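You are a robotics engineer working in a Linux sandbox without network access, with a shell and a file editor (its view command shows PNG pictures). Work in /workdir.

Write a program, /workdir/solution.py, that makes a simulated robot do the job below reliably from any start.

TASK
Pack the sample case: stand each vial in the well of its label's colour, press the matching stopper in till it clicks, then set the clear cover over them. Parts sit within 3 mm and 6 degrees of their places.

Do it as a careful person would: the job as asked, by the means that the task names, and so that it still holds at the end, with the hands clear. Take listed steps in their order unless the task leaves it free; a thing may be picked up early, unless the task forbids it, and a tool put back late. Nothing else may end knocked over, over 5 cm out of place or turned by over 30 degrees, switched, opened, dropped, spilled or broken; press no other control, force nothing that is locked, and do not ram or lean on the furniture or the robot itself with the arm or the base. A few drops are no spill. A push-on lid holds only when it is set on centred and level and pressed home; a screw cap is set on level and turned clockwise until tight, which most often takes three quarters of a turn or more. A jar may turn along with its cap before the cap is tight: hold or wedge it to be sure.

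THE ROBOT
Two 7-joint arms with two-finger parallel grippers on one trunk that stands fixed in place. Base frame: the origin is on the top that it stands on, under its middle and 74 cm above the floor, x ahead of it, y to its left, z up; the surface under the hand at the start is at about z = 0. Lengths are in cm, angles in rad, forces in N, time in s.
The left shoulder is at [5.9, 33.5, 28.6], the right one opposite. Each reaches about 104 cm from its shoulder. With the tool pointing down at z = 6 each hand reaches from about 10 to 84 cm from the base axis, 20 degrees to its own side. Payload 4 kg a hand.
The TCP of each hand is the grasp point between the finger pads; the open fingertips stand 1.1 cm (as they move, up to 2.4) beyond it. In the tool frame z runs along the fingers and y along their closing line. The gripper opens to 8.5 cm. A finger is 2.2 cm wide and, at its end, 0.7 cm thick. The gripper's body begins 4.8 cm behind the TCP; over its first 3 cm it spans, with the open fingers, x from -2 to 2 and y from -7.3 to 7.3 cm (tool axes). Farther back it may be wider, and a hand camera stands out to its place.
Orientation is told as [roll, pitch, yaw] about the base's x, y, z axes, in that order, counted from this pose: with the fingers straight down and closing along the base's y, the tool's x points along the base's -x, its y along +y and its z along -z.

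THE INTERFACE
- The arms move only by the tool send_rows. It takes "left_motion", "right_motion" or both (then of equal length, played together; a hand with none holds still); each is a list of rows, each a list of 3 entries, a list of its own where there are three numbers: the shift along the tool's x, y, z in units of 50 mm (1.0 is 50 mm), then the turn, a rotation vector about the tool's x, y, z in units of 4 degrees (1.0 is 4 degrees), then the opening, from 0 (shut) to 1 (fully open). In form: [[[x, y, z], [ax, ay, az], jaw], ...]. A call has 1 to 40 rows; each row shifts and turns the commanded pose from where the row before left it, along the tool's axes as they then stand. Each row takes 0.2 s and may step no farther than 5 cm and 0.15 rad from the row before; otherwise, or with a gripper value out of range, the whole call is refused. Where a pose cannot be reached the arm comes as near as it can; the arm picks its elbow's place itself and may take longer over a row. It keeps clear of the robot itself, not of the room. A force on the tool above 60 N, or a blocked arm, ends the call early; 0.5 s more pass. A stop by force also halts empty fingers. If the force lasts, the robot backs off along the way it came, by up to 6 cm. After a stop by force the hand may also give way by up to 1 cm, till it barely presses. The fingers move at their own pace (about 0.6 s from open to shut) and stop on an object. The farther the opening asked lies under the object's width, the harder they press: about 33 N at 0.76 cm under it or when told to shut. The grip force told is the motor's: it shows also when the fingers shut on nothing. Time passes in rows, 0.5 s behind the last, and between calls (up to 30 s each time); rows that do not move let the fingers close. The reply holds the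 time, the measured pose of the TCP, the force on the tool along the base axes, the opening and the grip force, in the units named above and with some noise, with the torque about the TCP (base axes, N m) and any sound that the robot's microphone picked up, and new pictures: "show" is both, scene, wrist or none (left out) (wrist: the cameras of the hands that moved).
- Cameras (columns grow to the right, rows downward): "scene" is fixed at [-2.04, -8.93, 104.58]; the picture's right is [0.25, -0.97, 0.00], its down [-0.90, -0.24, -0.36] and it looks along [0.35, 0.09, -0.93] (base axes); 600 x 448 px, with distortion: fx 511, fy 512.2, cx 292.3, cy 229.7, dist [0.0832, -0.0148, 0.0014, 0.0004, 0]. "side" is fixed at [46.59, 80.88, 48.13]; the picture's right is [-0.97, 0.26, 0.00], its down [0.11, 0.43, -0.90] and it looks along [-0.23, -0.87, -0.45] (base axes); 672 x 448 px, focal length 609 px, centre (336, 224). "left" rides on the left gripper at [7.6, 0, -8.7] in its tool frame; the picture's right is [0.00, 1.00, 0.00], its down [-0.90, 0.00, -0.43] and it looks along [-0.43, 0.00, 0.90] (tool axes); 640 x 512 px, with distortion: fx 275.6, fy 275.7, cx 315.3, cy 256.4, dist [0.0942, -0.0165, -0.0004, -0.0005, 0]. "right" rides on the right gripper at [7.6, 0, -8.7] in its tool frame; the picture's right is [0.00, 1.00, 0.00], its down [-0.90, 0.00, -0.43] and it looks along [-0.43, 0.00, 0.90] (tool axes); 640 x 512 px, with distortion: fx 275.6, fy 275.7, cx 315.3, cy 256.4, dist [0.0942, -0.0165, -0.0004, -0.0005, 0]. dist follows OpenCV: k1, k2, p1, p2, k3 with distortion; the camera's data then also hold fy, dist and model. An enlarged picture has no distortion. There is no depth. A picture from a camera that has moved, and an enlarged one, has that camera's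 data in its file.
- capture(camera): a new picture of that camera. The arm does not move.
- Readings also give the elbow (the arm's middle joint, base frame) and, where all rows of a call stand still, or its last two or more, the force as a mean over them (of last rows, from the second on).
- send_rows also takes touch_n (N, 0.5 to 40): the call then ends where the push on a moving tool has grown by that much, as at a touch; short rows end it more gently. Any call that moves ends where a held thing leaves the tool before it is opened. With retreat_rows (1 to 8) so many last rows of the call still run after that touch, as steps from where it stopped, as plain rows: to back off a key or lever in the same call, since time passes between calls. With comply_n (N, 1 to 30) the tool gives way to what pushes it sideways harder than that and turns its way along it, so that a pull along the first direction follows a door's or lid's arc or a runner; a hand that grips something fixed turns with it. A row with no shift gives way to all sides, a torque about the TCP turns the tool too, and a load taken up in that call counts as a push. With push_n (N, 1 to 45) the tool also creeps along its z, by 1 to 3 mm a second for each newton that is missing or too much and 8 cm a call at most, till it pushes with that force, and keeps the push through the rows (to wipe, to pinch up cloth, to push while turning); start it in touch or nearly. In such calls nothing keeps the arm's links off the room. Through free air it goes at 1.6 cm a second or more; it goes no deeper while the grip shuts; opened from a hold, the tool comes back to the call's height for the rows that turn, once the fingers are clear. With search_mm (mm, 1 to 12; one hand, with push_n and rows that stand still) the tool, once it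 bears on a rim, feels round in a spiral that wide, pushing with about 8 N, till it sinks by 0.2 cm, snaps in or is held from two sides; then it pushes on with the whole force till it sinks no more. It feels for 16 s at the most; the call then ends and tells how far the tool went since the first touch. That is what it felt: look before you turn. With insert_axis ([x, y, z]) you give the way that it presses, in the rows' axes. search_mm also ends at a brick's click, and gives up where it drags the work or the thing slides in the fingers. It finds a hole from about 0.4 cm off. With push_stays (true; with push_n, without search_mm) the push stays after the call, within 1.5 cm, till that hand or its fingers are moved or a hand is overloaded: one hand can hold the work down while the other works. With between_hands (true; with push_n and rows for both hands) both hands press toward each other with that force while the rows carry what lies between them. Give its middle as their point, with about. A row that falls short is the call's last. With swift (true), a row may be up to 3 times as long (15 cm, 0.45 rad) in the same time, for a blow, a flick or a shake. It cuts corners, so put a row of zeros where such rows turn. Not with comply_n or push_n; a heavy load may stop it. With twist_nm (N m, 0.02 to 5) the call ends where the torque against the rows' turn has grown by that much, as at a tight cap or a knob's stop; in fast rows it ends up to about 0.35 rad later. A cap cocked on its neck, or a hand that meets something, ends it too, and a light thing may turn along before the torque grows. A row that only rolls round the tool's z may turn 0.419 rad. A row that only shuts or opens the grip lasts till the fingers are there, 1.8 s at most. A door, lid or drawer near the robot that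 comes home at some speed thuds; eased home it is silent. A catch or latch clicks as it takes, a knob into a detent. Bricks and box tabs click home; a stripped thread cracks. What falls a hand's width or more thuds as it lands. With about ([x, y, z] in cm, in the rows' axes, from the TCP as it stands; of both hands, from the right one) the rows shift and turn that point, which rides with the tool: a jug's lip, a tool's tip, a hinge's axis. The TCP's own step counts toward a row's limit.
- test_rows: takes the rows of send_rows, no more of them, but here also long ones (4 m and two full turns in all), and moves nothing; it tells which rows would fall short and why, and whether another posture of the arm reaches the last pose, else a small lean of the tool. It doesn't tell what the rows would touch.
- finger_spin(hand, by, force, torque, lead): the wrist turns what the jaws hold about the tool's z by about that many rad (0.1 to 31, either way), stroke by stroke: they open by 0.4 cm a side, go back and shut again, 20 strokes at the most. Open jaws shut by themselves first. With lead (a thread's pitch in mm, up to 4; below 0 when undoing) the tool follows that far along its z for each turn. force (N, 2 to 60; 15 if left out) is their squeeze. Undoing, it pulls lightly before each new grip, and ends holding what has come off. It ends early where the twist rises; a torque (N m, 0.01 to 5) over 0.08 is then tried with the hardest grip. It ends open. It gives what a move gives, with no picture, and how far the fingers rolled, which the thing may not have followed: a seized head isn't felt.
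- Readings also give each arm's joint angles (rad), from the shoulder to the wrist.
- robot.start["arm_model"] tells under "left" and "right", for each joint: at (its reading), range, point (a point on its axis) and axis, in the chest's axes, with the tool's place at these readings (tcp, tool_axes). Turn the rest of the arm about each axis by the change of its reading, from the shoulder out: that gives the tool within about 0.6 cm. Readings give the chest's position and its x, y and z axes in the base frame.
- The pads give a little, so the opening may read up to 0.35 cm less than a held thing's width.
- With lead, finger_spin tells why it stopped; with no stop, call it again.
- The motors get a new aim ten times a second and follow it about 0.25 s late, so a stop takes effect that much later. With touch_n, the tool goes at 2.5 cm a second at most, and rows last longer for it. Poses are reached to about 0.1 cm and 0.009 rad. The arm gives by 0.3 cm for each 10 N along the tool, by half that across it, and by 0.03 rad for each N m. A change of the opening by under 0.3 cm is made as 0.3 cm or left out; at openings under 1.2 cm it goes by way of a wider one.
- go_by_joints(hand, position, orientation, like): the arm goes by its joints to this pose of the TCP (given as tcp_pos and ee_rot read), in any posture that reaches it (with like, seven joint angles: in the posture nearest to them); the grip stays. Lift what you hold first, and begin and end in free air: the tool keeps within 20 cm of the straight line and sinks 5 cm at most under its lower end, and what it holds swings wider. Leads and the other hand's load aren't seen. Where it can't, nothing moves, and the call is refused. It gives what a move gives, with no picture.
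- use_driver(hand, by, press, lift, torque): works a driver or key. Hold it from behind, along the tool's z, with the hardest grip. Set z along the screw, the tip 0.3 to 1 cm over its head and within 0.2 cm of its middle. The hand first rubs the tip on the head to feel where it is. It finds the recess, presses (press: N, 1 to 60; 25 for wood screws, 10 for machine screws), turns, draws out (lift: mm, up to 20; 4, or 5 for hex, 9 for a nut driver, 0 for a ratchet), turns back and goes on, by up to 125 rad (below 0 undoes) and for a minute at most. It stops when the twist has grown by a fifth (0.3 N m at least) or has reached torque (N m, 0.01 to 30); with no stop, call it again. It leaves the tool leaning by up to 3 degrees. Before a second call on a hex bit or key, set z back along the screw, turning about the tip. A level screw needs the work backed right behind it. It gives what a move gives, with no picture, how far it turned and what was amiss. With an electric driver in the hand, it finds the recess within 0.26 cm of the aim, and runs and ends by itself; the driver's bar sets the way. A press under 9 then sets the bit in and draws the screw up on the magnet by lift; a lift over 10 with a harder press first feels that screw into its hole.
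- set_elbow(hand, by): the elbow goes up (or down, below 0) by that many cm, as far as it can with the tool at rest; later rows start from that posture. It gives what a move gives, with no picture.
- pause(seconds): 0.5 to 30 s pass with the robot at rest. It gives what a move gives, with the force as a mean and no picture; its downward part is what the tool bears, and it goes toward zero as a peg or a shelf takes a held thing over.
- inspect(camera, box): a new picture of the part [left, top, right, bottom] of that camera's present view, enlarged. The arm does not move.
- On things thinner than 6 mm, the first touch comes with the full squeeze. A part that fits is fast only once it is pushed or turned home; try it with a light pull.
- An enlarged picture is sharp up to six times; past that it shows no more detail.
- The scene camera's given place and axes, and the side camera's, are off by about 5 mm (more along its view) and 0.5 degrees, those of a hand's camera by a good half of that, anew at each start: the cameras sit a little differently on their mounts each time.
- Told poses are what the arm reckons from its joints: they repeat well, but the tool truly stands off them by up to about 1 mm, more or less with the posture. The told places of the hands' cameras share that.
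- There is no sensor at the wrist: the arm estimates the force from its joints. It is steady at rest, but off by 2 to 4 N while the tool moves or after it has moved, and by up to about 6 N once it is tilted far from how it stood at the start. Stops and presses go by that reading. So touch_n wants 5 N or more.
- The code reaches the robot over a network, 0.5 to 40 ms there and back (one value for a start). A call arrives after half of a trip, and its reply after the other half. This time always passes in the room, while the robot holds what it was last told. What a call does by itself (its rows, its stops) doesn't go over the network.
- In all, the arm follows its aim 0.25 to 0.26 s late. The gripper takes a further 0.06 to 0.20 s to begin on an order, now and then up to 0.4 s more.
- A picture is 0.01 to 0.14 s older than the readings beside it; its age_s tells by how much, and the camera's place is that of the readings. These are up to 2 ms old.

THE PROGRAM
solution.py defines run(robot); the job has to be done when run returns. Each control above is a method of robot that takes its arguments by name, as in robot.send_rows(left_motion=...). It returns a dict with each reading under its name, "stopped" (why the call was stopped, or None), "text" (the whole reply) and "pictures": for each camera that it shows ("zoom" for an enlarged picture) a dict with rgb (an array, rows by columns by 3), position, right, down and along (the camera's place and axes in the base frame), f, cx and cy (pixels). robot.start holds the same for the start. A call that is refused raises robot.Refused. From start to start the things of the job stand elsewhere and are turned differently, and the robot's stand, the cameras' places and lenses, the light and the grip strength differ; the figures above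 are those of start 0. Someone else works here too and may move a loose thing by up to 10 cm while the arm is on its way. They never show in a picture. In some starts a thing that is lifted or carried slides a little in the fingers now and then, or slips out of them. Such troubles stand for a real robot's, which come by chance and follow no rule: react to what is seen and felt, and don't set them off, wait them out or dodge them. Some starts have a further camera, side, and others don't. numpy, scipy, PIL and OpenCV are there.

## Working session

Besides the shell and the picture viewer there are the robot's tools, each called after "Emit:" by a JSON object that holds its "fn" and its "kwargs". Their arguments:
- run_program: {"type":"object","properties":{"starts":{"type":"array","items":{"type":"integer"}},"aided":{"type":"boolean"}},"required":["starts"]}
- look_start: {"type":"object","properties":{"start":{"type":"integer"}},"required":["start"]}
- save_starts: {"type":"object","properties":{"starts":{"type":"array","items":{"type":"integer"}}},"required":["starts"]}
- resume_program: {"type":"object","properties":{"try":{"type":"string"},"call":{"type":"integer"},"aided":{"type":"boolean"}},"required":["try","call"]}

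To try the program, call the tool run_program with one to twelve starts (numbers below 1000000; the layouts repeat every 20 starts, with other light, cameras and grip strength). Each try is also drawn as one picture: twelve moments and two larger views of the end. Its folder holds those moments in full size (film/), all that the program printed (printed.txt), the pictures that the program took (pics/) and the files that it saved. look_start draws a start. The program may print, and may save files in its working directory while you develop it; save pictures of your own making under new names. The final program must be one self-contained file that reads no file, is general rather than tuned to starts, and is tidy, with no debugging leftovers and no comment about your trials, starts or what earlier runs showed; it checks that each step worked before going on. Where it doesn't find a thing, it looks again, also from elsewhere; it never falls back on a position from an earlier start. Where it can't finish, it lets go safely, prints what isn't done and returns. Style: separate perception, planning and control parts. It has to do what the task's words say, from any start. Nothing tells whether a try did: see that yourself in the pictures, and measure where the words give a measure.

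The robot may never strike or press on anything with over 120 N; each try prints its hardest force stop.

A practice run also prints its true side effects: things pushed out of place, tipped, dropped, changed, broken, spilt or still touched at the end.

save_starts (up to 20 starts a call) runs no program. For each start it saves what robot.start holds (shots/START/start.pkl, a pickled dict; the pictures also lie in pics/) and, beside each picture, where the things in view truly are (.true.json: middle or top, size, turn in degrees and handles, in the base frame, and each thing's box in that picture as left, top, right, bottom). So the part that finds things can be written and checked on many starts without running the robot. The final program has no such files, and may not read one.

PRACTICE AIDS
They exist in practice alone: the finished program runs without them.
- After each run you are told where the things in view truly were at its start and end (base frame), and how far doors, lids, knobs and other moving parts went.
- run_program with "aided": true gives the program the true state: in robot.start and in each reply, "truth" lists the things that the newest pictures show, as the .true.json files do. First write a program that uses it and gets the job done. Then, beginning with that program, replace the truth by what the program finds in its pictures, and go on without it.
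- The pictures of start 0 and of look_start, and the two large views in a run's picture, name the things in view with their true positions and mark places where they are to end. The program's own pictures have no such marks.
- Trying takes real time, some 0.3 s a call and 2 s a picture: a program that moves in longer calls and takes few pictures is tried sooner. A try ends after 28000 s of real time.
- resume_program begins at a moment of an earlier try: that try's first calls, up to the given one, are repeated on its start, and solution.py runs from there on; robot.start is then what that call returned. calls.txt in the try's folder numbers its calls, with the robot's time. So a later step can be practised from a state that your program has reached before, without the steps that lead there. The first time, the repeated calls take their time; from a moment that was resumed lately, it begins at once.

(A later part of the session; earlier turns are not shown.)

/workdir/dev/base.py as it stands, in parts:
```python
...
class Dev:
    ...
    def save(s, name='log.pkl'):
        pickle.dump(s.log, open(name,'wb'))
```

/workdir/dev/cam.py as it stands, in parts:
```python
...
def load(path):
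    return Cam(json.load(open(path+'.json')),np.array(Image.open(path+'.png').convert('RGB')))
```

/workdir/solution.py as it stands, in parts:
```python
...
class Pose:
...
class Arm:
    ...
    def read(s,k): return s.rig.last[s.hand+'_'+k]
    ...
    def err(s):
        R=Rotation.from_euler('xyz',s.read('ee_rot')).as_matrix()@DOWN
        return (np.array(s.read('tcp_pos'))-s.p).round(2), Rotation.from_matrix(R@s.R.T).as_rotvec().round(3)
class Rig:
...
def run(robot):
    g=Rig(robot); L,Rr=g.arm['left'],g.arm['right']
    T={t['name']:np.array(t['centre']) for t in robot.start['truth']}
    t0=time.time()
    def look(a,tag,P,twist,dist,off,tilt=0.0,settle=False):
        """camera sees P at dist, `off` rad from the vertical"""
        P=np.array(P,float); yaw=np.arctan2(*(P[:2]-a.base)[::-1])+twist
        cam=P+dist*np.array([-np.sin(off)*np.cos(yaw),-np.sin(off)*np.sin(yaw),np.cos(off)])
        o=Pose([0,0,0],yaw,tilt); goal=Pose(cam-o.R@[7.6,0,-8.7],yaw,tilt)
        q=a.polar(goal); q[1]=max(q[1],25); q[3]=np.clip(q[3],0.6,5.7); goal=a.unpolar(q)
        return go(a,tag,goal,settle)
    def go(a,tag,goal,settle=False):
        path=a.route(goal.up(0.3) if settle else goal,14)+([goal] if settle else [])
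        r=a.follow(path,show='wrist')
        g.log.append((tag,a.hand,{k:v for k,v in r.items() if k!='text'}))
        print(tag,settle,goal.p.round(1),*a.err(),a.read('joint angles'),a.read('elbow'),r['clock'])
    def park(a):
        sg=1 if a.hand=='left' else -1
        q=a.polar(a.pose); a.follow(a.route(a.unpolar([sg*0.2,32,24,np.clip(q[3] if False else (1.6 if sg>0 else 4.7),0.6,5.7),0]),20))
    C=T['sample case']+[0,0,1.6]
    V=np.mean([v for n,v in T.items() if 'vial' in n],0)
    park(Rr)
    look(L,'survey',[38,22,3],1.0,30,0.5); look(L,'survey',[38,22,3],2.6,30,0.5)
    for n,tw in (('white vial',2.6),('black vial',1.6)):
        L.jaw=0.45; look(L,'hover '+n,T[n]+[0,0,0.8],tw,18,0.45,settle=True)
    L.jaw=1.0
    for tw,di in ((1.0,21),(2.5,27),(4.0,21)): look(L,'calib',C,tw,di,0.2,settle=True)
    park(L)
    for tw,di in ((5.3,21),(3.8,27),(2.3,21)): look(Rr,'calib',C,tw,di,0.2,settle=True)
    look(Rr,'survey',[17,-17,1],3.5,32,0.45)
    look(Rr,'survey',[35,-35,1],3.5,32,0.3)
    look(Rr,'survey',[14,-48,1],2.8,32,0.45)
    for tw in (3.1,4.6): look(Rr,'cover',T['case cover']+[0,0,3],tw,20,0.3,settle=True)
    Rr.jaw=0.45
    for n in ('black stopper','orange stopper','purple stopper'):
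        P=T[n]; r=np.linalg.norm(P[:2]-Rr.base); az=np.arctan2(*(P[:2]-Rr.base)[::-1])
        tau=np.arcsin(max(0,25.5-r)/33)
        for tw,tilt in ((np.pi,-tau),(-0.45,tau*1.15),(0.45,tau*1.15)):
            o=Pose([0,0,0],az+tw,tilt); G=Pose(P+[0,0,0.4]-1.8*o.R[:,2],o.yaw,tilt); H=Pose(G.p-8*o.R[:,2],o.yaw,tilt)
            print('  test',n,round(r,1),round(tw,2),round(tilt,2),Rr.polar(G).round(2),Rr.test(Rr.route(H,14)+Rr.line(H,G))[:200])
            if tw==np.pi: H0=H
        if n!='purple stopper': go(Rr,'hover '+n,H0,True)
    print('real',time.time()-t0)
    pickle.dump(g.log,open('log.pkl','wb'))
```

View /workdir/view/a.png

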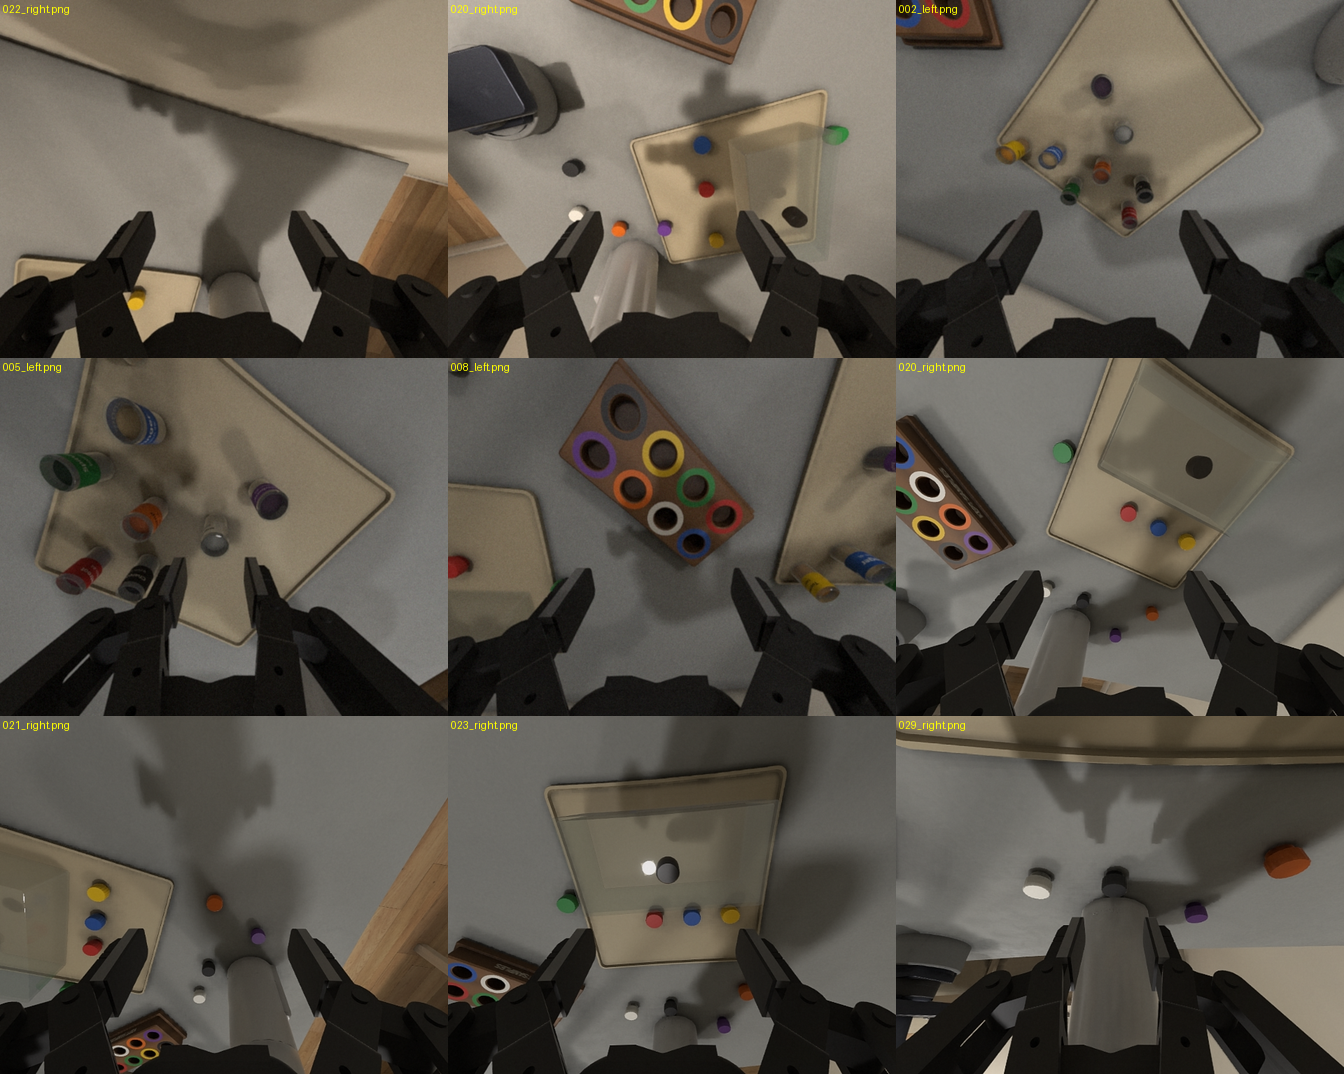

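```bash
cd /workdir
python3 - <<'EOF'
s=open('/workdir/solution.py').read()
s=s.replace("print(tag,settle,goal.p.round(1),*a.err(),a.read('joint angles'),a.read('elbow'),r['clock'])","print(tag,settle,goal.p.round(1),*a.err(),a.read('joint angles'),a.read('elbow'),r['clock'],file=F)")
s=s.replace("    t0=time.time()\n","    t0=time.time(); F=open('log.txt','w')\n")
s=s.replace("look(Rr,'survey',[14,-48,1],2.8,32,0.45)","go(Rr,'survey',Pose([28,-40,20],2.9,-0.25))")
s=s.replace("look(L,'survey',[38,22,3],1.0,30,0.5); look(L,'survey',[38,22,3],2.6,30,0.5)","look(L,'survey',[38,25,3],1.0,30,0.55); look(L,'survey',[38,22,3],2.9,30,0.55)")
a=s.index("        for tw,tilt in ((np.pi,-tau)"); b=s.index("    print('real'")
s=s[:a]+"""        o=Pose([0,0,0],az+np.pi,-tau); G=Pose(P+[0,0,0.4]-1.8*o.R[:,2],o.yaw,-tau); H=Pose(G.p-8.5*o.R[:,2],o.yaw,-tau)
        if az>-0.8 and az<1.2: go(Rr,'hover '+n,H,True)
    park(Rr)
    g.log.append(('scene','scene',robot.capture(camera='scene')))
"""+s[b:]
s=s.replace("('black stopper','orange stopper','purple stopper')","('black stopper','orange stopper')")
s=s.replace("print('real',time.time()-t0)","F.close()")
open('/workdir/solution.py','w').write(s)
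EOF
```

```text
(no output)
```

Emit:
{"fn": "run_program", "kwargs": {"starts": [21,23,26,27,29,34,36,38], "aided": true}}

```text
start 21: the program ran to its end; ended at 52 s after 19 calls; force stops 0; side effects: none; picture: runs/006_start21/film.png
truly, at the start (base frame, cm): sample case middle [30.3, -12.7, 1.6], turned 29.0 degrees; black vial middle [42.7, 5.9, 3.2], turned 64.0 degrees; yellow vial middle [36.5, 10.3, 3.2], turned 25.0 degrees; green vial middle [48.9, 5.4, 3.2], turned 69.0 degrees; red vial middle [38.3, 23.9, 3.2], turned -83.0 degrees; purple vial middle [44.5, 17.2, 3.2], turned 121.0 degrees; orange vial middle [38.1, 3.4, 3.2], turned 41.0 degrees; white vial middle [50.7, 17.7, 3.2], turned 162.0 degrees; blue vial middle [38.2, 18.1, 3.2], turned 103.0 degrees; case cover middle [44.1, -42.6, 5.0], turned -85.0 degrees; black stopper middle [12.0, -41.6, 1.0], turned -165.0 degrees; yellow stopper middle [35.0, -55.0, 1.4], turned 80.0 degrees; green stopper middle [32.0, -33.9, 1.4], turned -21.0 degrees; red stopper middle [35.1, -28.4, 1.0], turned 14.0 degrees; purple stopper middle [28.9, -29.4, 1.0], turned 171.0 degrees; orange stopper middle [20.7, -55.5, 1.0], turned -156.0 degrees
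truly, at the end (base frame, cm): sample case middle [30.3, -12.7, 1.6], turned 29.0 degrees; black vial middle [42.7, 5.9, 3.2], turned 64.0 degrees; yellow vial middle [36.5, 10.3, 3.2], turned 25.0 degrees; green vial middle [48.9, 5.4, 3.2], turned 69.0 degrees; red vial middle [38.3, 23.9, 3.2], turned -83.0 degrees; purple vial middle [44.5, 17.2, 3.2], turned 121.0 degrees; orange vial middle [38.1, 3.4, 3.2], turned 41.0 degrees; white vial middle [50.7, 17.7, 3.2], turned 162.0 degrees; blue vial middle [38.2, 18.1, 3.2], turned 103.0 degrees; case cover middle [44.1, -42.6, 5.0], turned -85.0 degrees; black stopper middle [12.0, -41.6, 1.0], turned -165.0 degrees; yellow stopper middle [35.0, -55.0, 1.4], turned 80.0 degrees; green stopper middle [32.0, -33.9, 1.4], turned -21.0 degrees; red stopper middle [35.1, -28.4, 1.0], turned 14.0 degrees; purple stopper middle [28.9, -29.4, 1.0], turned 171.0 degrees; orange stopper middle [20.7, -55.5, 1.0], turned -156.0 degrees

start 23: the program ran to its end; ended at 58 s after 21 calls; force stops 0; side effects: none; picture: runs/006_start23/film.png
truly, at the start (base frame, cm): sample case middle [27.4, -4.4, 1.6], turned 53.0 degrees; black vial middle [38.9, 35.0, 3.2], turned -54.0 degrees; yellow vial middle [51.3, 25.8, 3.2], turned 167.0 degrees; green vial middle [38.6, 15.8, 3.2], turned -85.0 degrees; red vial middle [47.9, 16.3, 3.2], turned -137.0 degrees; purple vial middle [33.3, 12.2, 3.2], turned -6.0 degrees; orange vial middle [43.6, 11.8, 3.2], turned 10.0 degrees; white vial middle [37.4, 25.9, 3.2], turned 7.0 degrees; blue vial middle [49.0, 32.4, 3.2], turned -70.0 degrees; case cover middle [44.1, -31.5, 5.0], turned -86.0 degrees; black stopper middle [26.8, -40.9, 1.4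], turned 42.0 degrees; yellow stopper middle [36.0, -39.7, 1.4], turned 129.0 degrees; green stopper middle [33.7, -23.9, 1.4], turned -86.0 degrees; red stopper middle [34.1, -29.5, 1.4], turned -86.0 degrees; purple stopper middle [26.0, -27.3, 1.4], turned -62.0 degrees; orange stopper middle [12.1, -21.0, 1.0], turned 29.0 degrees
truly, at the end (base frame, cm): sample case middle [27.4, -4.4, 1.6], turned 53.0 degrees; black vial middle [38.9, 35.0, 3.2], turned -54.0 degrees; yellow vial middle [51.3, 25.8, 3.2], turned 167.0 degrees; green vial middle [38.6, 15.8, 3.2], turned -85.0 degrees; red vial middle [47.9, 16.3, 3.2], turned -137.0 degrees; purple vial middle [33.3, 12.2, 3.2], turned -6.0 degrees; orange vial middle [43.6, 11.8, 3.2], turned 10.0 degrees; white vial middle [37.4, 25.9, 3.2], turned 7.0 degrees; blue vial middle [49.0, 32.4, 3.2], turned -70.0 degrees; case cover middle [44.1, -31.5, 5.0], turned -86.0 degrees; black stopper middle [26.8, -40.9, 1.4], turned 42.0 degrees; yellow stopper middle [36.0, -39.7, 1.4], turned 129.0 degrees; green stopper middle [33.7, -23.9, 1.4], turned -86.0 degrees; red stopper middle [34.1, -29.5, 1.4], turned -86.0 degrees; purple stopper middle [26.0, -27.3, 1.4], turned -62.0 degrees; orange stopper middle [12.1, -21.0, 1.0], turned 29.0 degrees

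start 26: the program ran to its end; ended at 55 s after 21 calls; force stops 0; side effects: none; picture: runs/006_start26/film.png
truly, at the start (base frame, cm): sample case middle [32.3, -2.9, 1.6], turned 14.0 degrees; black vial middle [46.3, 11.7, 3.2], turned 94.0 degrees; yellow vial middle [34.9, 11.8, 3.2], turned 94.0 degrees; green vial middle [44.1, 20.9, 3.2], turned -6.0 degrees; red vial middle [35.2, 18.7, 3.2], turned -174.0 degrees; purple vial middle [31.3, 18.2, 3.2], turned -6.0 degrees; orange vial middle [46.1, 16.1, 3.2], turned 107.0 degrees; white vial middle [39.7, 21.0, 3.2], turned -32.0 degrees; blue vial middle [33.9, 33.6, 3.2], turned 171.0 degrees; case cover middle [47.2, -35.8, 5.0], turned 87.0 degrees; black stopper middle [27.9, -45.8, 1.4], turned -112.0 degrees; yellow stopper middle [35.1, -42.3, 1.4], turned -91.0 degrees; green stopper middle [35.7, -22.7, 1.4], turned 70.0 degrees; red stopper middle [35.2, -29.2, 1.4], turned 104.0 degrees; purple stopper middle [16.5, -18.6, 1.0], turned 99.0 degrees; orange stopper middle [18.9, -27.3, 1.0], turned 52.0 degrees
truly, at the end (base frame, cm): sample case middle [32.3, -2.9, 1.6], turned 14.0 degrees; black vial middle [46.3, 11.7, 3.2], turned 94.0 degrees; yellow vial middle [34.9, 11.8, 3.2], turned 94.0 degrees; green vial middle [44.1, 20.9, 3.2], turned -6.0 degrees; red vial middle [35.2, 18.7, 3.2], turned -174.0 degrees; purple vial middle [31.3, 18.2, 3.2], turned -6.0 degrees; orange vial middle [46.1, 16.1, 3.2], turned 107.0 degrees; white vial middle [39.7, 21.0, 3.2], turned -32.0 degrees; blue vial middle [33.9, 33.6, 3.2], turned 171.0 degrees; case cover middle [47.2, -35.8, 5.0], turned 87.0 degrees; black stopper middle [27.9, -45.8, 1.4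], turned -112.0 degrees; yellow stopper middle [35.1, -42.3, 1.4], turned -91.0 degrees; green stopper middle [35.7, -22.7, 1.4], turned 70.0 degrees; red stopper middle [35.2, -29.2, 1.4], turned 104.0 degrees; purple stopper middle [16.5, -18.6, 1.0], turned 99.0 degrees; orange stopper middle [18.9, -27.3, 1.0], turned 52.0 degrees

start 27: the program ran to its end; ended at 59 s after 21 calls; force stops 0; side effects: none; picture: runs/006_start27/film.png
truly, at the start (base frame, cm): sample case middle [38.7, 2.9, 1.6], turned -28.0 degrees; black vial middle [43.9, 23.4, 3.2], turned 133.0 degrees; yellow vial middle [45.5, 33.3, 3.2], turned -53.0 degrees; green vial middle [39.2, 33.1, 3.2], turned -105.0 degrees; red vial middle [33.2, 39.9, 3.2], turned 99.0 degrees; purple vial middle [31.0, 44.8, 3.2], turned -53.0 degrees; orange vial middle [33.7, 32.2, 3.2], turned -41.0 degrees; white vial middle [33.1, 27.2, 3.2], turned 172.0 degrees; blue vial middle [38.0, 25.5, 3.2], turned 99.0 degrees; case cover middle [42.5, -22.5, 5.0], turned -90.0 degrees; black stopper middle [25.6, -10.6, 1.4], turned 176.0 degrees; yellow stopper middle [33.8, -31.8, 1.4], turned -128.0 degrees; green stopper middle [51.5, -16.3, 1.0], turned 168.0 degrees; red stopper middle [34.4, -21.1, 1.4], turned 116.0 degrees; purple stopper middle [17.7, -13.5, 1.0], turned -151.0 degrees; orange stopper middle [16.0, -19.8, 1.0], turned -90.0 degrees
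truly, at the end (base frame, cm): sample case middle [38.7, 2.9, 1.6], turned -28.0 degrees; black vial middle [43.9, 23.4, 3.2], turned 133.0 degrees; yellow vial middle [45.5, 33.3, 3.2], turned -53.0 degrees; green vial middle [39.2, 33.1, 3.2], turned -105.0 degrees; red vial middle [33.2, 39.9, 3.2], turned 99.0 degrees; purple vial middle [31.0, 44.8, 3.2], turned -53.0 degrees; orange vial middle [33.7, 32.2, 3.2], turned -41.0 degrees; white vial middle [33.1, 27.2, 3.2], turned 172.0 degrees; blue vial middle [38.0, 25.5, 3.2], turned 99.0 degrees; case cover middle [42.5, -22.5, 5.0], turned -90.0 degrees; black stopper middle [25.6, -10.6, 1.4], turned 176.0 degrees; yellow stopper middle [33.8, -31.8, 1.4], turned -128.0 degrees; green stopper middle [51.5, -16.3, 1.0], turned 168.0 degrees; red stopper middle [34.4, -21.1, 1.4], turned 116.0 degrees; purple stopper middle [17.7, -13.5, 1.0], turned -151.0 degrees; orange stopper middle [16.0, -19.8, 1.0], turned -90.0 degrees

start 29: the program ran to its end; ended at 51 s after 19 calls; force stops 0; side effects: none; picture: runs/006_start29/film.png
truly, at the start (base frame, cm): sample case middle [32.3, -17.0, 1.6], turned 179.0 degrees; black vial middle [44.6, 7.4, 3.2], turned 68.0 degrees; yellow vial middle [37.9, 17.0, 3.2], turned -113.0 degrees; green vial middle [31.7, 3.2, 3.2], turned 179.0 degrees; red vial middle [29.8, 11.1, 3.2], turned -152.0 degrees; purple vial middle [27.3, -1.4, 3.2], turned 33.0 degrees; orange vial middle [45.5, 15.4, 3.2], turned 7.0 degrees; white vial middle [45.6, 20.0, 3.2], turned -9.0 degrees; blue vial middle [35.9, 12.7, 3.2], turned -2.0 degrees; case cover middle [40.9, -48.2, 5.0], turned -89.0 degrees; black stopper middle [7.0, -54.4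, 1.0], turned -61.0 degrees; yellow stopper middle [32.3, -57.0, 1.4], turned -73.0 degrees; green stopper middle [30.3, -36.6, 1.4], turned -177.0 degrees; red stopper middle [31.1, -45.5, 1.4], turned -89.0 degrees; purple stopper middle [23.6, -57.7, 1.4], turned 69.0 degrees; orange stopper middle [3.2, -43.3, 1.0], turned -23.0 degrees
truly, at the end (base frame, cm): sample case middle [32.3, -17.0, 1.6], turned 179.0 degrees; black vial middle [44.6, 7.4, 3.2], turned 68.0 degrees; yellow vial middle [37.9, 17.0, 3.2], turned -113.0 degrees; green vial middle [31.7, 3.2, 3.2], turned 179.0 degrees; red vial middle [29.8, 11.1, 3.2], turned -152.0 degrees; purple vial middle [27.3, -1.4, 3.2], turned 33.0 degrees; orange vial middle [45.5, 15.4, 3.2], turned 7.0 degrees; white vial middle [45.6, 20.0, 3.2], turned -9.0 degrees; blue vial middle [35.9, 12.7, 3.2], turned -2.0 degrees; case cover middle [40.9, -48.2, 5.0], turned -89.0 degrees; black stopper middle [7.0, -54.4, 1.0], turned -61.0 degrees; yellow stopper middle [32.3, -57.0, 1.4], turned -73.0 degrees; green stopper middle [30.3, -36.6, 1.4], turned -177.0 degrees; red stopper middle [31.1, -45.5, 1.4], turned -89.0 degrees; purple stopper middle [23.6, -57.7, 1.4], turned 69.0 degrees; orange stopper middle [3.2, -43.3, 1.0], turned -23.0 degrees

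start 34: the program ran to its end; ended at 52 s after 20 calls; force stops 0; side effects: none; picture: runs/006_start34/film.png
truly, at the start (base frame, cm): sample case middle [29.2, -3.6, 1.6], turned -35.0 degrees; black vial middle [37.4, 30.0, 3.2], turned 179.0 degrees; yellow vial middle [43.8, 12.1, 3.2], turned 8.0 degrees; green vial middle [35.4, 14.9, 3.2], turned -107.0 degrees; red vial middle [35.1, 34.9, 3.2], turned 14.0 degrees; purple vial middle [48.4, 18.5, 3.2], turned -146.0 degrees; orange vial middle [47.4, 29.3, 3.2], turned -146.0 degrees; white vial middle [37.4, 25.7, 3.2], turned -136.0 degrees; blue vial middle [41.8, 34.7, 3.2], turned -113.0 degrees; case cover middle [46.9, -31.5, 5.0], turned -72.0 degrees; black stopper middle [21.5, -37.3, 1.0], turned -172.0 degrees; yellow stopper middle [40.1, -42.4, 1.4], turned -72.0 degrees; green stopper middle [37.2, -36.3, 1.4], turned 13.0 degrees; red stopper middle [33.2, -20.0, 1.0], turned 29.0 degrees; purple stopper middle [26.4, -45.2, 1.0], turned 18.0 degrees; orange stopper middle [12.8, -40.4, 1.0], turned 171.0 degrees
truly, at the end (base frame, cm): sample case middle [29.2, -3.6, 1.6], turned -35.0 degrees; black vial middle [37.4, 30.0, 3.2], turned 179.0 degrees; yellow vial middle [43.8, 12.1, 3.2], turned 8.0 degrees; green vial middle [35.4, 14.9, 3.2], turned -107.0 degrees; red vial middle [35.1, 34.9, 3.2], turned 14.0 degrees; purple vial middle [48.4, 18.5, 3.2], turned -146.0 degrees; orange vial middle [47.4, 29.3, 3.2], turned -146.0 degrees; white vial middle [37.4, 25.7, 3.2], turned -136.0 degrees; blue vial middle [41.8, 34.7, 3.2], turned -113.0 degrees; case cover middle [46.9, -31.5, 5.0], turned -72.0 degrees; black stopper middle [21.5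, -37.3, 1.0], turned -172.0 degrees; yellow stopper middle [40.1, -42.4, 1.4], turned -72.0 degrees; green stopper middle [37.2, -36.3, 1.4], turned 13.0 degrees; red stopper middle [33.2, -20.0, 1.0], turned 29.0 degrees; purple stopper middle [26.4, -45.2, 1.0], turned 18.0 degrees; orange stopper middle [12.8, -40.4, 1.0], turned 171.0 degrees

start 36: the program ran to its end; ended at 61 s after 21 calls; force stops 0; side effects: none; picture: runs/006_start36/film.png
truly, at the start (base frame, cm): sample case middle [23.7, 6.3, 1.6], turned 172.0 degrees; black vial middle [35.9, 32.7, 3.2], turned 3.0 degrees; yellow vial middle [43.2, 29.8, 3.2], turned -123.0 degrees; green vial middle [43.6, 24.2, 3.2], turned -134.0 degrees; red vial middle [27.8, 38.6, 3.2], turned 50.0 degrees; purple vial middle [42.9, 42.8, 3.2], turned -23.0 degrees; orange vial middle [43.1, 38.5, 3.2], turned -10.0 degrees; white vial middle [32.4, 21.1, 3.2], turned -141.0 degrees; blue vial middle [33.5, 27.3, 3.2], turned 135.0 degrees; case cover middle [40.7, -24.8, 5.0], turned -83.0 degrees; black stopper middle [24.4, -35.1, 1.4], turned 129.0 degrees; yellow stopper middle [30.4, -23.8, 1.4], turned -160.0 degrees; green stopper middle [30.0, -16.2, 1.4], turned -4.0 degrees; red stopper middle [36.9, -10.5, 1.0], turned -170.0 degrees; purple stopper middle [11.7, -26.2, 1.0], turned 98.0 degrees; orange stopper middle [13.5, -16.1, 1.0], turned -57.0 degrees
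truly, at the end (base frame, cm): sample case middle [23.7, 6.3, 1.6], turned 172.0 degrees; black vial middle [35.9, 32.7, 3.2], turned 3.0 degrees; yellow vial middle [43.2, 29.8, 3.2], turned -123.0 degrees; green vial middle [43.6, 24.2, 3.2], turned -134.0 degrees; red vial middle [27.8, 38.6, 3.2], turned 50.0 degrees; purple vial middle [42.9, 42.8, 3.2], turned -23.0 degrees; orange vial middle [43.1, 38.5, 3.2], turned -10.0 degrees; white vial middle [32.4, 21.1, 3.2], turned -141.0 degrees; blue vial middle [33.5, 27.3, 3.2], turned 135.0 degrees; case cover middle [40.7, -24.8, 5.0], turned -83.0 degrees; black stopper middle [24.4, -35.1, 1.4], turned 129.0 degrees; yellow stopper middle [30.4, -23.8, 1.4], turned -160.0 degrees; green stopper middle [30.0, -16.2, 1.4], turned -4.0 degrees; red stopper middle [36.9, -10.5, 1.0], turned -170.0 degrees; purple stopper middle [11.7, -26.2, 1.0], turned 98.0 degrees; orange stopper middle [13.5, -16.1, 1.0], turned -57.0 degrees

start 38: the program ran to its end; ended at 53 s after 20 calls; force stops 0; side effects: none; picture: runs/006_start38/film.png
truly, at the start (base frame, cm): sample case middle [33.0, -10.4, 1.6], turned 151.0 degrees; black vial middle [28.6, 28.7, 3.2], turned -85.0 degrees; yellow vial middle [40.0, 7.3, 3.2], turned -29.0 degrees; green vial middle [30.7, 5.5, 3.2], turned -100.0 degrees; red vial middle [31.9, 19.6, 3.2], turned 165.0 degrees; purple vial middle [43.2, 19.3, 3.2], turned -176.0 degrees; orange vial middle [37.9, 24.9, 3.2], turned -155.0 degrees; white vial middle [33.7, 12.5, 3.2], turned -74.0 degrees; blue vial middle [45.7, 27.5, 3.2], turned 16.0 degrees; case cover middle [38.1, -37.3, 5.0], turned -91.0 degrees; black stopper middle [7.3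, -42.6, 1.0], turned 16.0 degrees; yellow stopper middle [28.1, -45.5, 1.4], turned -91.0 degrees; green stopper middle [28.4, -28.7, 1.4], turned -91.0 degrees; red stopper middle [29.2, -39.8, 1.4], turned 28.0 degrees; purple stopper middle [19.9, -28.1, 1.4], turned -2.0 degrees; orange stopper middle [20.9, -36.8, 1.4], turned -65.0 degrees
truly, at the end (base frame, cm): sample case middle [33.0, -10.4, 1.6], turned 151.0 degrees; black vial middle [28.6, 28.7, 3.2], turned -85.0 degrees; yellow vial middle [40.0, 7.3, 3.2], turned -29.0 degrees; green vial middle [30.7, 5.5, 3.2], turned -100.0 degrees; red vial middle [31.9, 19.6, 3.2], turned 165.0 degrees; purple vial middle [43.2, 19.3, 3.2], turned -176.0 degrees; orange vial middle [37.9, 24.9, 3.2], turned -155.0 degrees; white vial middle [33.7, 12.5, 3.2], turned -74.0 degrees; blue vial middle [45.7, 27.5, 3.2], turned 16.0 degrees; case cover middle [38.1, -37.3, 5.0], turned -91.0 degrees; black stopper middle [7.3, -42.6, 1.0], turned 16.0 degrees; yellow stopper middle [28.1, -45.5, 1.4], turned -91.0 degrees; green stopper middle [28.4, -28.7, 1.4], turned -91.0 degrees; red stopper middle [29.2, -39.8, 1.4], turned 28.0 degrees; purple stopper middle [19.9, -28.1, 1.4], turned -2.0 degrees; orange stopper middle [20.9, -36.8, 1.4], turned -65.0 degrees
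```

```bash
cd /workdir; cat > dev/data.py <<'EOF'
import pickle,glob,json,numpy as np
def runs(pat='runs/00[56]_*'):
    for d in sorted(glob.glob(pat)):
        try: L=pickle.load(open(d+'/log.pkl','rb'))
        except FileNotFoundError: continue
        s=int(d.split('start')[1]); T={}
        for f in glob.glob(f'shots/{s%20}/pics/*.true.json'):
            for t in json.load(open(f))['things']: T[t['name']]=t
        yield s,T,L
EOF
python3 - <<'EOF'
import sys; sys.path.insert(0,'dev')
from data import *; import cv2
np.set_printoptions(precision=2,suppress=True,linewidth=160)
for s,T,L in runs():
  for tag,h,r in (L[0],L[8]):
    im=r['pictures'][h]['rgb'].astype(np.float32)
    hp=im-cv2.GaussianBlur(im,(0,0),2); g=cv2.GaussianBlur(im,(0,0),3).mean(2); e=cv2.GaussianBlur((hp**2).sum(2),(0,0),5)
    out=[]
    for lo,hi in ((15,40),(90,140)):
        m=(g>lo)&(g<hi); m&=e<np.percentile(e[m],50); x=hp[m]
        out.append((x.std(0),np.corrcoef(x.T)[0,1].round(2),np.corrcoef(hp[m][:,1],np.roll(hp,1,1)[m][:,1])[0,1].round(2)))
    print(s,h,im.mean((0,1)),r['pictures'][h]['f'],*out[0],'|',*out[1])
EOF
```

```text
12 left [91.79 87.06 79.27] 275.6 [2.02 2.03 2.01] 0.8 0.35 | [1.92 1.91 1.91] 0.78 0.32
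12 right [100.27  96.27  89.07] 275.6 [1.03 1.03 1.  ] 0.82 0.41 | [0.92 0.91 0.9 ] 0.78 0.37
2 left [89.27 88.88 82.48] 275.6 [1.54 1.54 1.55] 0.8 0.35 | [1.45 1.45 1.44] 0.78 0.33
2 right [102.54 100.49  92.22] 275.6 [1.32 1.31 1.29] 0.8 0.39 | [1.2 1.2 1.2] 0.77 0.34
21 left [91.61 88.18 80.15] 275.6 [0.84 0.86 0.83] 0.77 0.44 | [0.76 0.76 0.75] 0.73 0.35
21 right [86.97 82.09 74.52] 275.6 [1.32 1.32 1.3 ] 0.8 0.34 | [1.24 1.23 1.23] 0.77 0.33
23 left [111.34 104.98  95.74] 275.6 [1.55 1.57 1.55] 0.81 0.38 | [1.46 1.46 1.45] 0.79 0.34
23 right [108.15 103.15  96.37] 275.6 [1.06 1.06 1.07] 0.76 0.34 | [1.16 1.16 1.14] 0.8 0.38
26 left [95.12 90.55 85.22] 275.6 [1.58 1.57 1.57] 0.78 0.35 | [1.51 1.51 1.5 ] 0.77 0.33
26 right [ 85.9  104.81 114.99] 275.6 [0.94 0.94 0.94] 0.74 0.31 | [0.93 0.94 0.94] 0.75 0.34
27 left [106.39  99.71  87.51] 275.6 [2.16 2.15 2.15] 0.81 0.36 | [2.03 2.03 2.02] 0.79 0.33
27 right [102.79  95.96  84.41] 275.6 [1.43 1.42 1.42] 0.79 0.34 | [1.36 1.35 1.35] 0.76 0.32
29 left [122.64 113.33  98.48] 275.6 [1.98 1.99 1.98] 0.81 0.38 | [1.87 1.86 1.86] 0.79 0.33
29 right [122.19 108.23  93.66] 275.6 [1.87 1.86 1.86] 0.8 0.34 | [1.83 1.82 1.82] 0.79 0.34
34 left [120.78 118.15 105.95] 275.6 [1.98 1.99 1.98] 0.8 0.36 | [1.93 1.94 1.93] 0.79 0.33
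34 right [116.77 113.37 102.77] 275.6 [1.25 1.24 1.25] 0.78 0.33 | [1.39 1.38 1.37] 0.82 0.42
36 left [90.53 85.97 77.77] 275.6 [2.21 2.2  2.19] 0.81 0.35 | [2.09 2.09 2.08] 0.79 0.32
36 right [100.92  93.38  84.2 ] 275.6 [1.4  1.39 1.38] 0.83 0.38 | [1.23 1.23 1.22] 0.78 0.34
38 left [103.82 102.63  98.93] 275.6 [1.83 1.84 1.84] 0.8 0.37 | [1.75 1.75 1.75] 0.78 0.34
38 right [92.25 90.36 89.18] 275.6 [1.67 1.66 1.66] 0.78 0.32 | [1.63 1.63 1.63] 0.78 0.33
```

```bash
cd /workdir; python3 - <<'EOF'
import sys; sys.path.insert(0,'dev')
from data import *
from PIL import Image
for s,T,L in runs():
    print(s,' '.join('%s%.2f/%.2f'%(h[0],*np.median(np.log((r['pictures'][h]['rgb'][:300,:,[0,2]]+1.)/(r['pictures'][h]['rgb'][:300,:,[1]]+1.)).reshape(-1,2),0)) for tag,h,r in L))
    if s==26:
        ims=[r['pictures'][h]['rgb'] for tag,h,r in L if h!='scene']
        Image.fromarray(np.vstack([np.hstack(ims[i:i+4]) for i in (0,4,8,12)])).resize((1280,1024),Image.LANCZOS).save('view/a.png')
EOF
```

```text
12 l0.03/-0.06 l0.03/-0.05 l0.08/-0.17 l0.09/-0.18 l0.05/-0.07 l0.02/-0.05 l0.04/-0.07 r0.03/-0.06 r0.02/-0.05 r0.05/-0.11 r0.02/-0.05 r0.04/-0.10 r0.02/-0.06 r0.03/-0.08 r0.05/-0.14 r0.03/-0.08 r0.04/-0.10
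2 l-0.02/-0.03 l-0.02/-0.04 l-0.02/-0.04 l0.05/-0.16 l0.03/-0.10 l-0.02/-0.03 l0.02/-0.11 r0.06/-0.14 r-0.01/-0.06 r0.04/-0.17 r0.00/-0.06 r0.02/-0.11 r0.00/-0.07 r0.01/-0.09 r0.02/-0.14 r0.04/-0.18 r0.01/-0.08
21 l0.02/-0.05 l0.02/-0.06 l0.02/-0.07 l0.03/-0.07 l0.05/-0.08 l0.01/-0.05 l0.05/-0.10 r0.07/-0.11 r0.03/-0.06 r0.08/-0.14 r0.03/-0.06 r0.04/-0.08 r0.05/-0.09 r0.03/-0.07 r0.05/-0.11 s-0.01/-0.10
23 l0.03/-0.06 l0.04/-0.07 l0.11/-0.20 l0.10/-0.19 l0.05/-0.07 l0.03/-0.06 l0.05/-0.08 r0.03/-0.04 r0.02/-0.04 r0.05/-0.08 r0.02/-0.04 r0.04/-0.09 r0.05/-0.10 r0.03/-0.06 r0.04/-0.09 r0.07/-0.16 r0.03/-0.06 s0.04/-0.10
26 l0.02/-0.02 l0.03/-0.03 l0.04/-0.04 l0.03/-0.03 l0.08/-0.10 l0.02/-0.02 l0.08/-0.11 r-0.16/0.05 r-0.22/0.12 r-0.17/0.03 r-0.21/0.12 r-0.20/0.06 r-0.20/0.05 r-0.21/0.08 r-0.19/0.03 r-0.19/0.03 r-0.21/0.10 s0.04/-0.07
27 l0.03/-0.09 l0.03/-0.10 l0.04/-0.12 l0.03/-0.09 l0.07/-0.15 l0.03/-0.09 l0.08/-0.22 r0.09/-0.16 r0.04/-0.10 r0.10/-0.22 r0.05/-0.10 r0.07/-0.16 r0.08/-0.16 r0.07/-0.16 r0.07/-0.19 r0.05/-0.10 r0.06/-0.12 s0.06/-0.12
29 l0.07/-0.11 l0.06/-0.10 l0.07/-0.11 l0.11/-0.20 l0.11/-0.12 l0.06/-0.08 l0.10/-0.15 r0.12/-0.15 r0.09/-0.11 r0.14/-0.19 r0.09/-0.11 r0.10/-0.13 r0.13/-0.18 r0.10/-0.13 r0.12/-0.17 s0.09/-0.11
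34 l0.00/-0.07 l0.01/-0.09 l0.06/-0.20 l0.06/-0.18 l0.01/-0.09 l0.00/-0.07 l0.02/-0.10 r0.02/-0.08 r0.00/-0.06 r0.04/-0.12 r0.01/-0.07 r0.03/-0.14 r0.04/-0.14 r0.01/-0.09 r0.03/-0.13 r0.05/-0.16 s0.04/-0.09
36 l0.02/-0.06 l0.02/-0.07 l0.04/-0.08 l0.08/-0.18 l0.03/-0.08 l0.02/-0.06 l0.04/-0.08 r0.06/-0.08 r0.05/-0.07 r0.07/-0.10 r0.05/-0.07 r0.08/-0.13 r0.09/-0.15 r0.07/-0.12 r0.08/-0.17 r0.11/-0.19 r0.06/-0.10 s0.05/-0.08
38 l-0.01/0.00 l-0.01/0.00 l0.00/-0.01 l0.06/-0.12 l0.06/-0.14 l-0.01/0.01 l0.06/-0.13 r0.06/-0.12 r0.00/0.01 r0.06/-0.12 r-0.01/0.01 r0.01/-0.01 r0.02/-0.06 r0.01/-0.02 r0.02/-0.04 r0.05/-0.11 s-0.05/0.00
```

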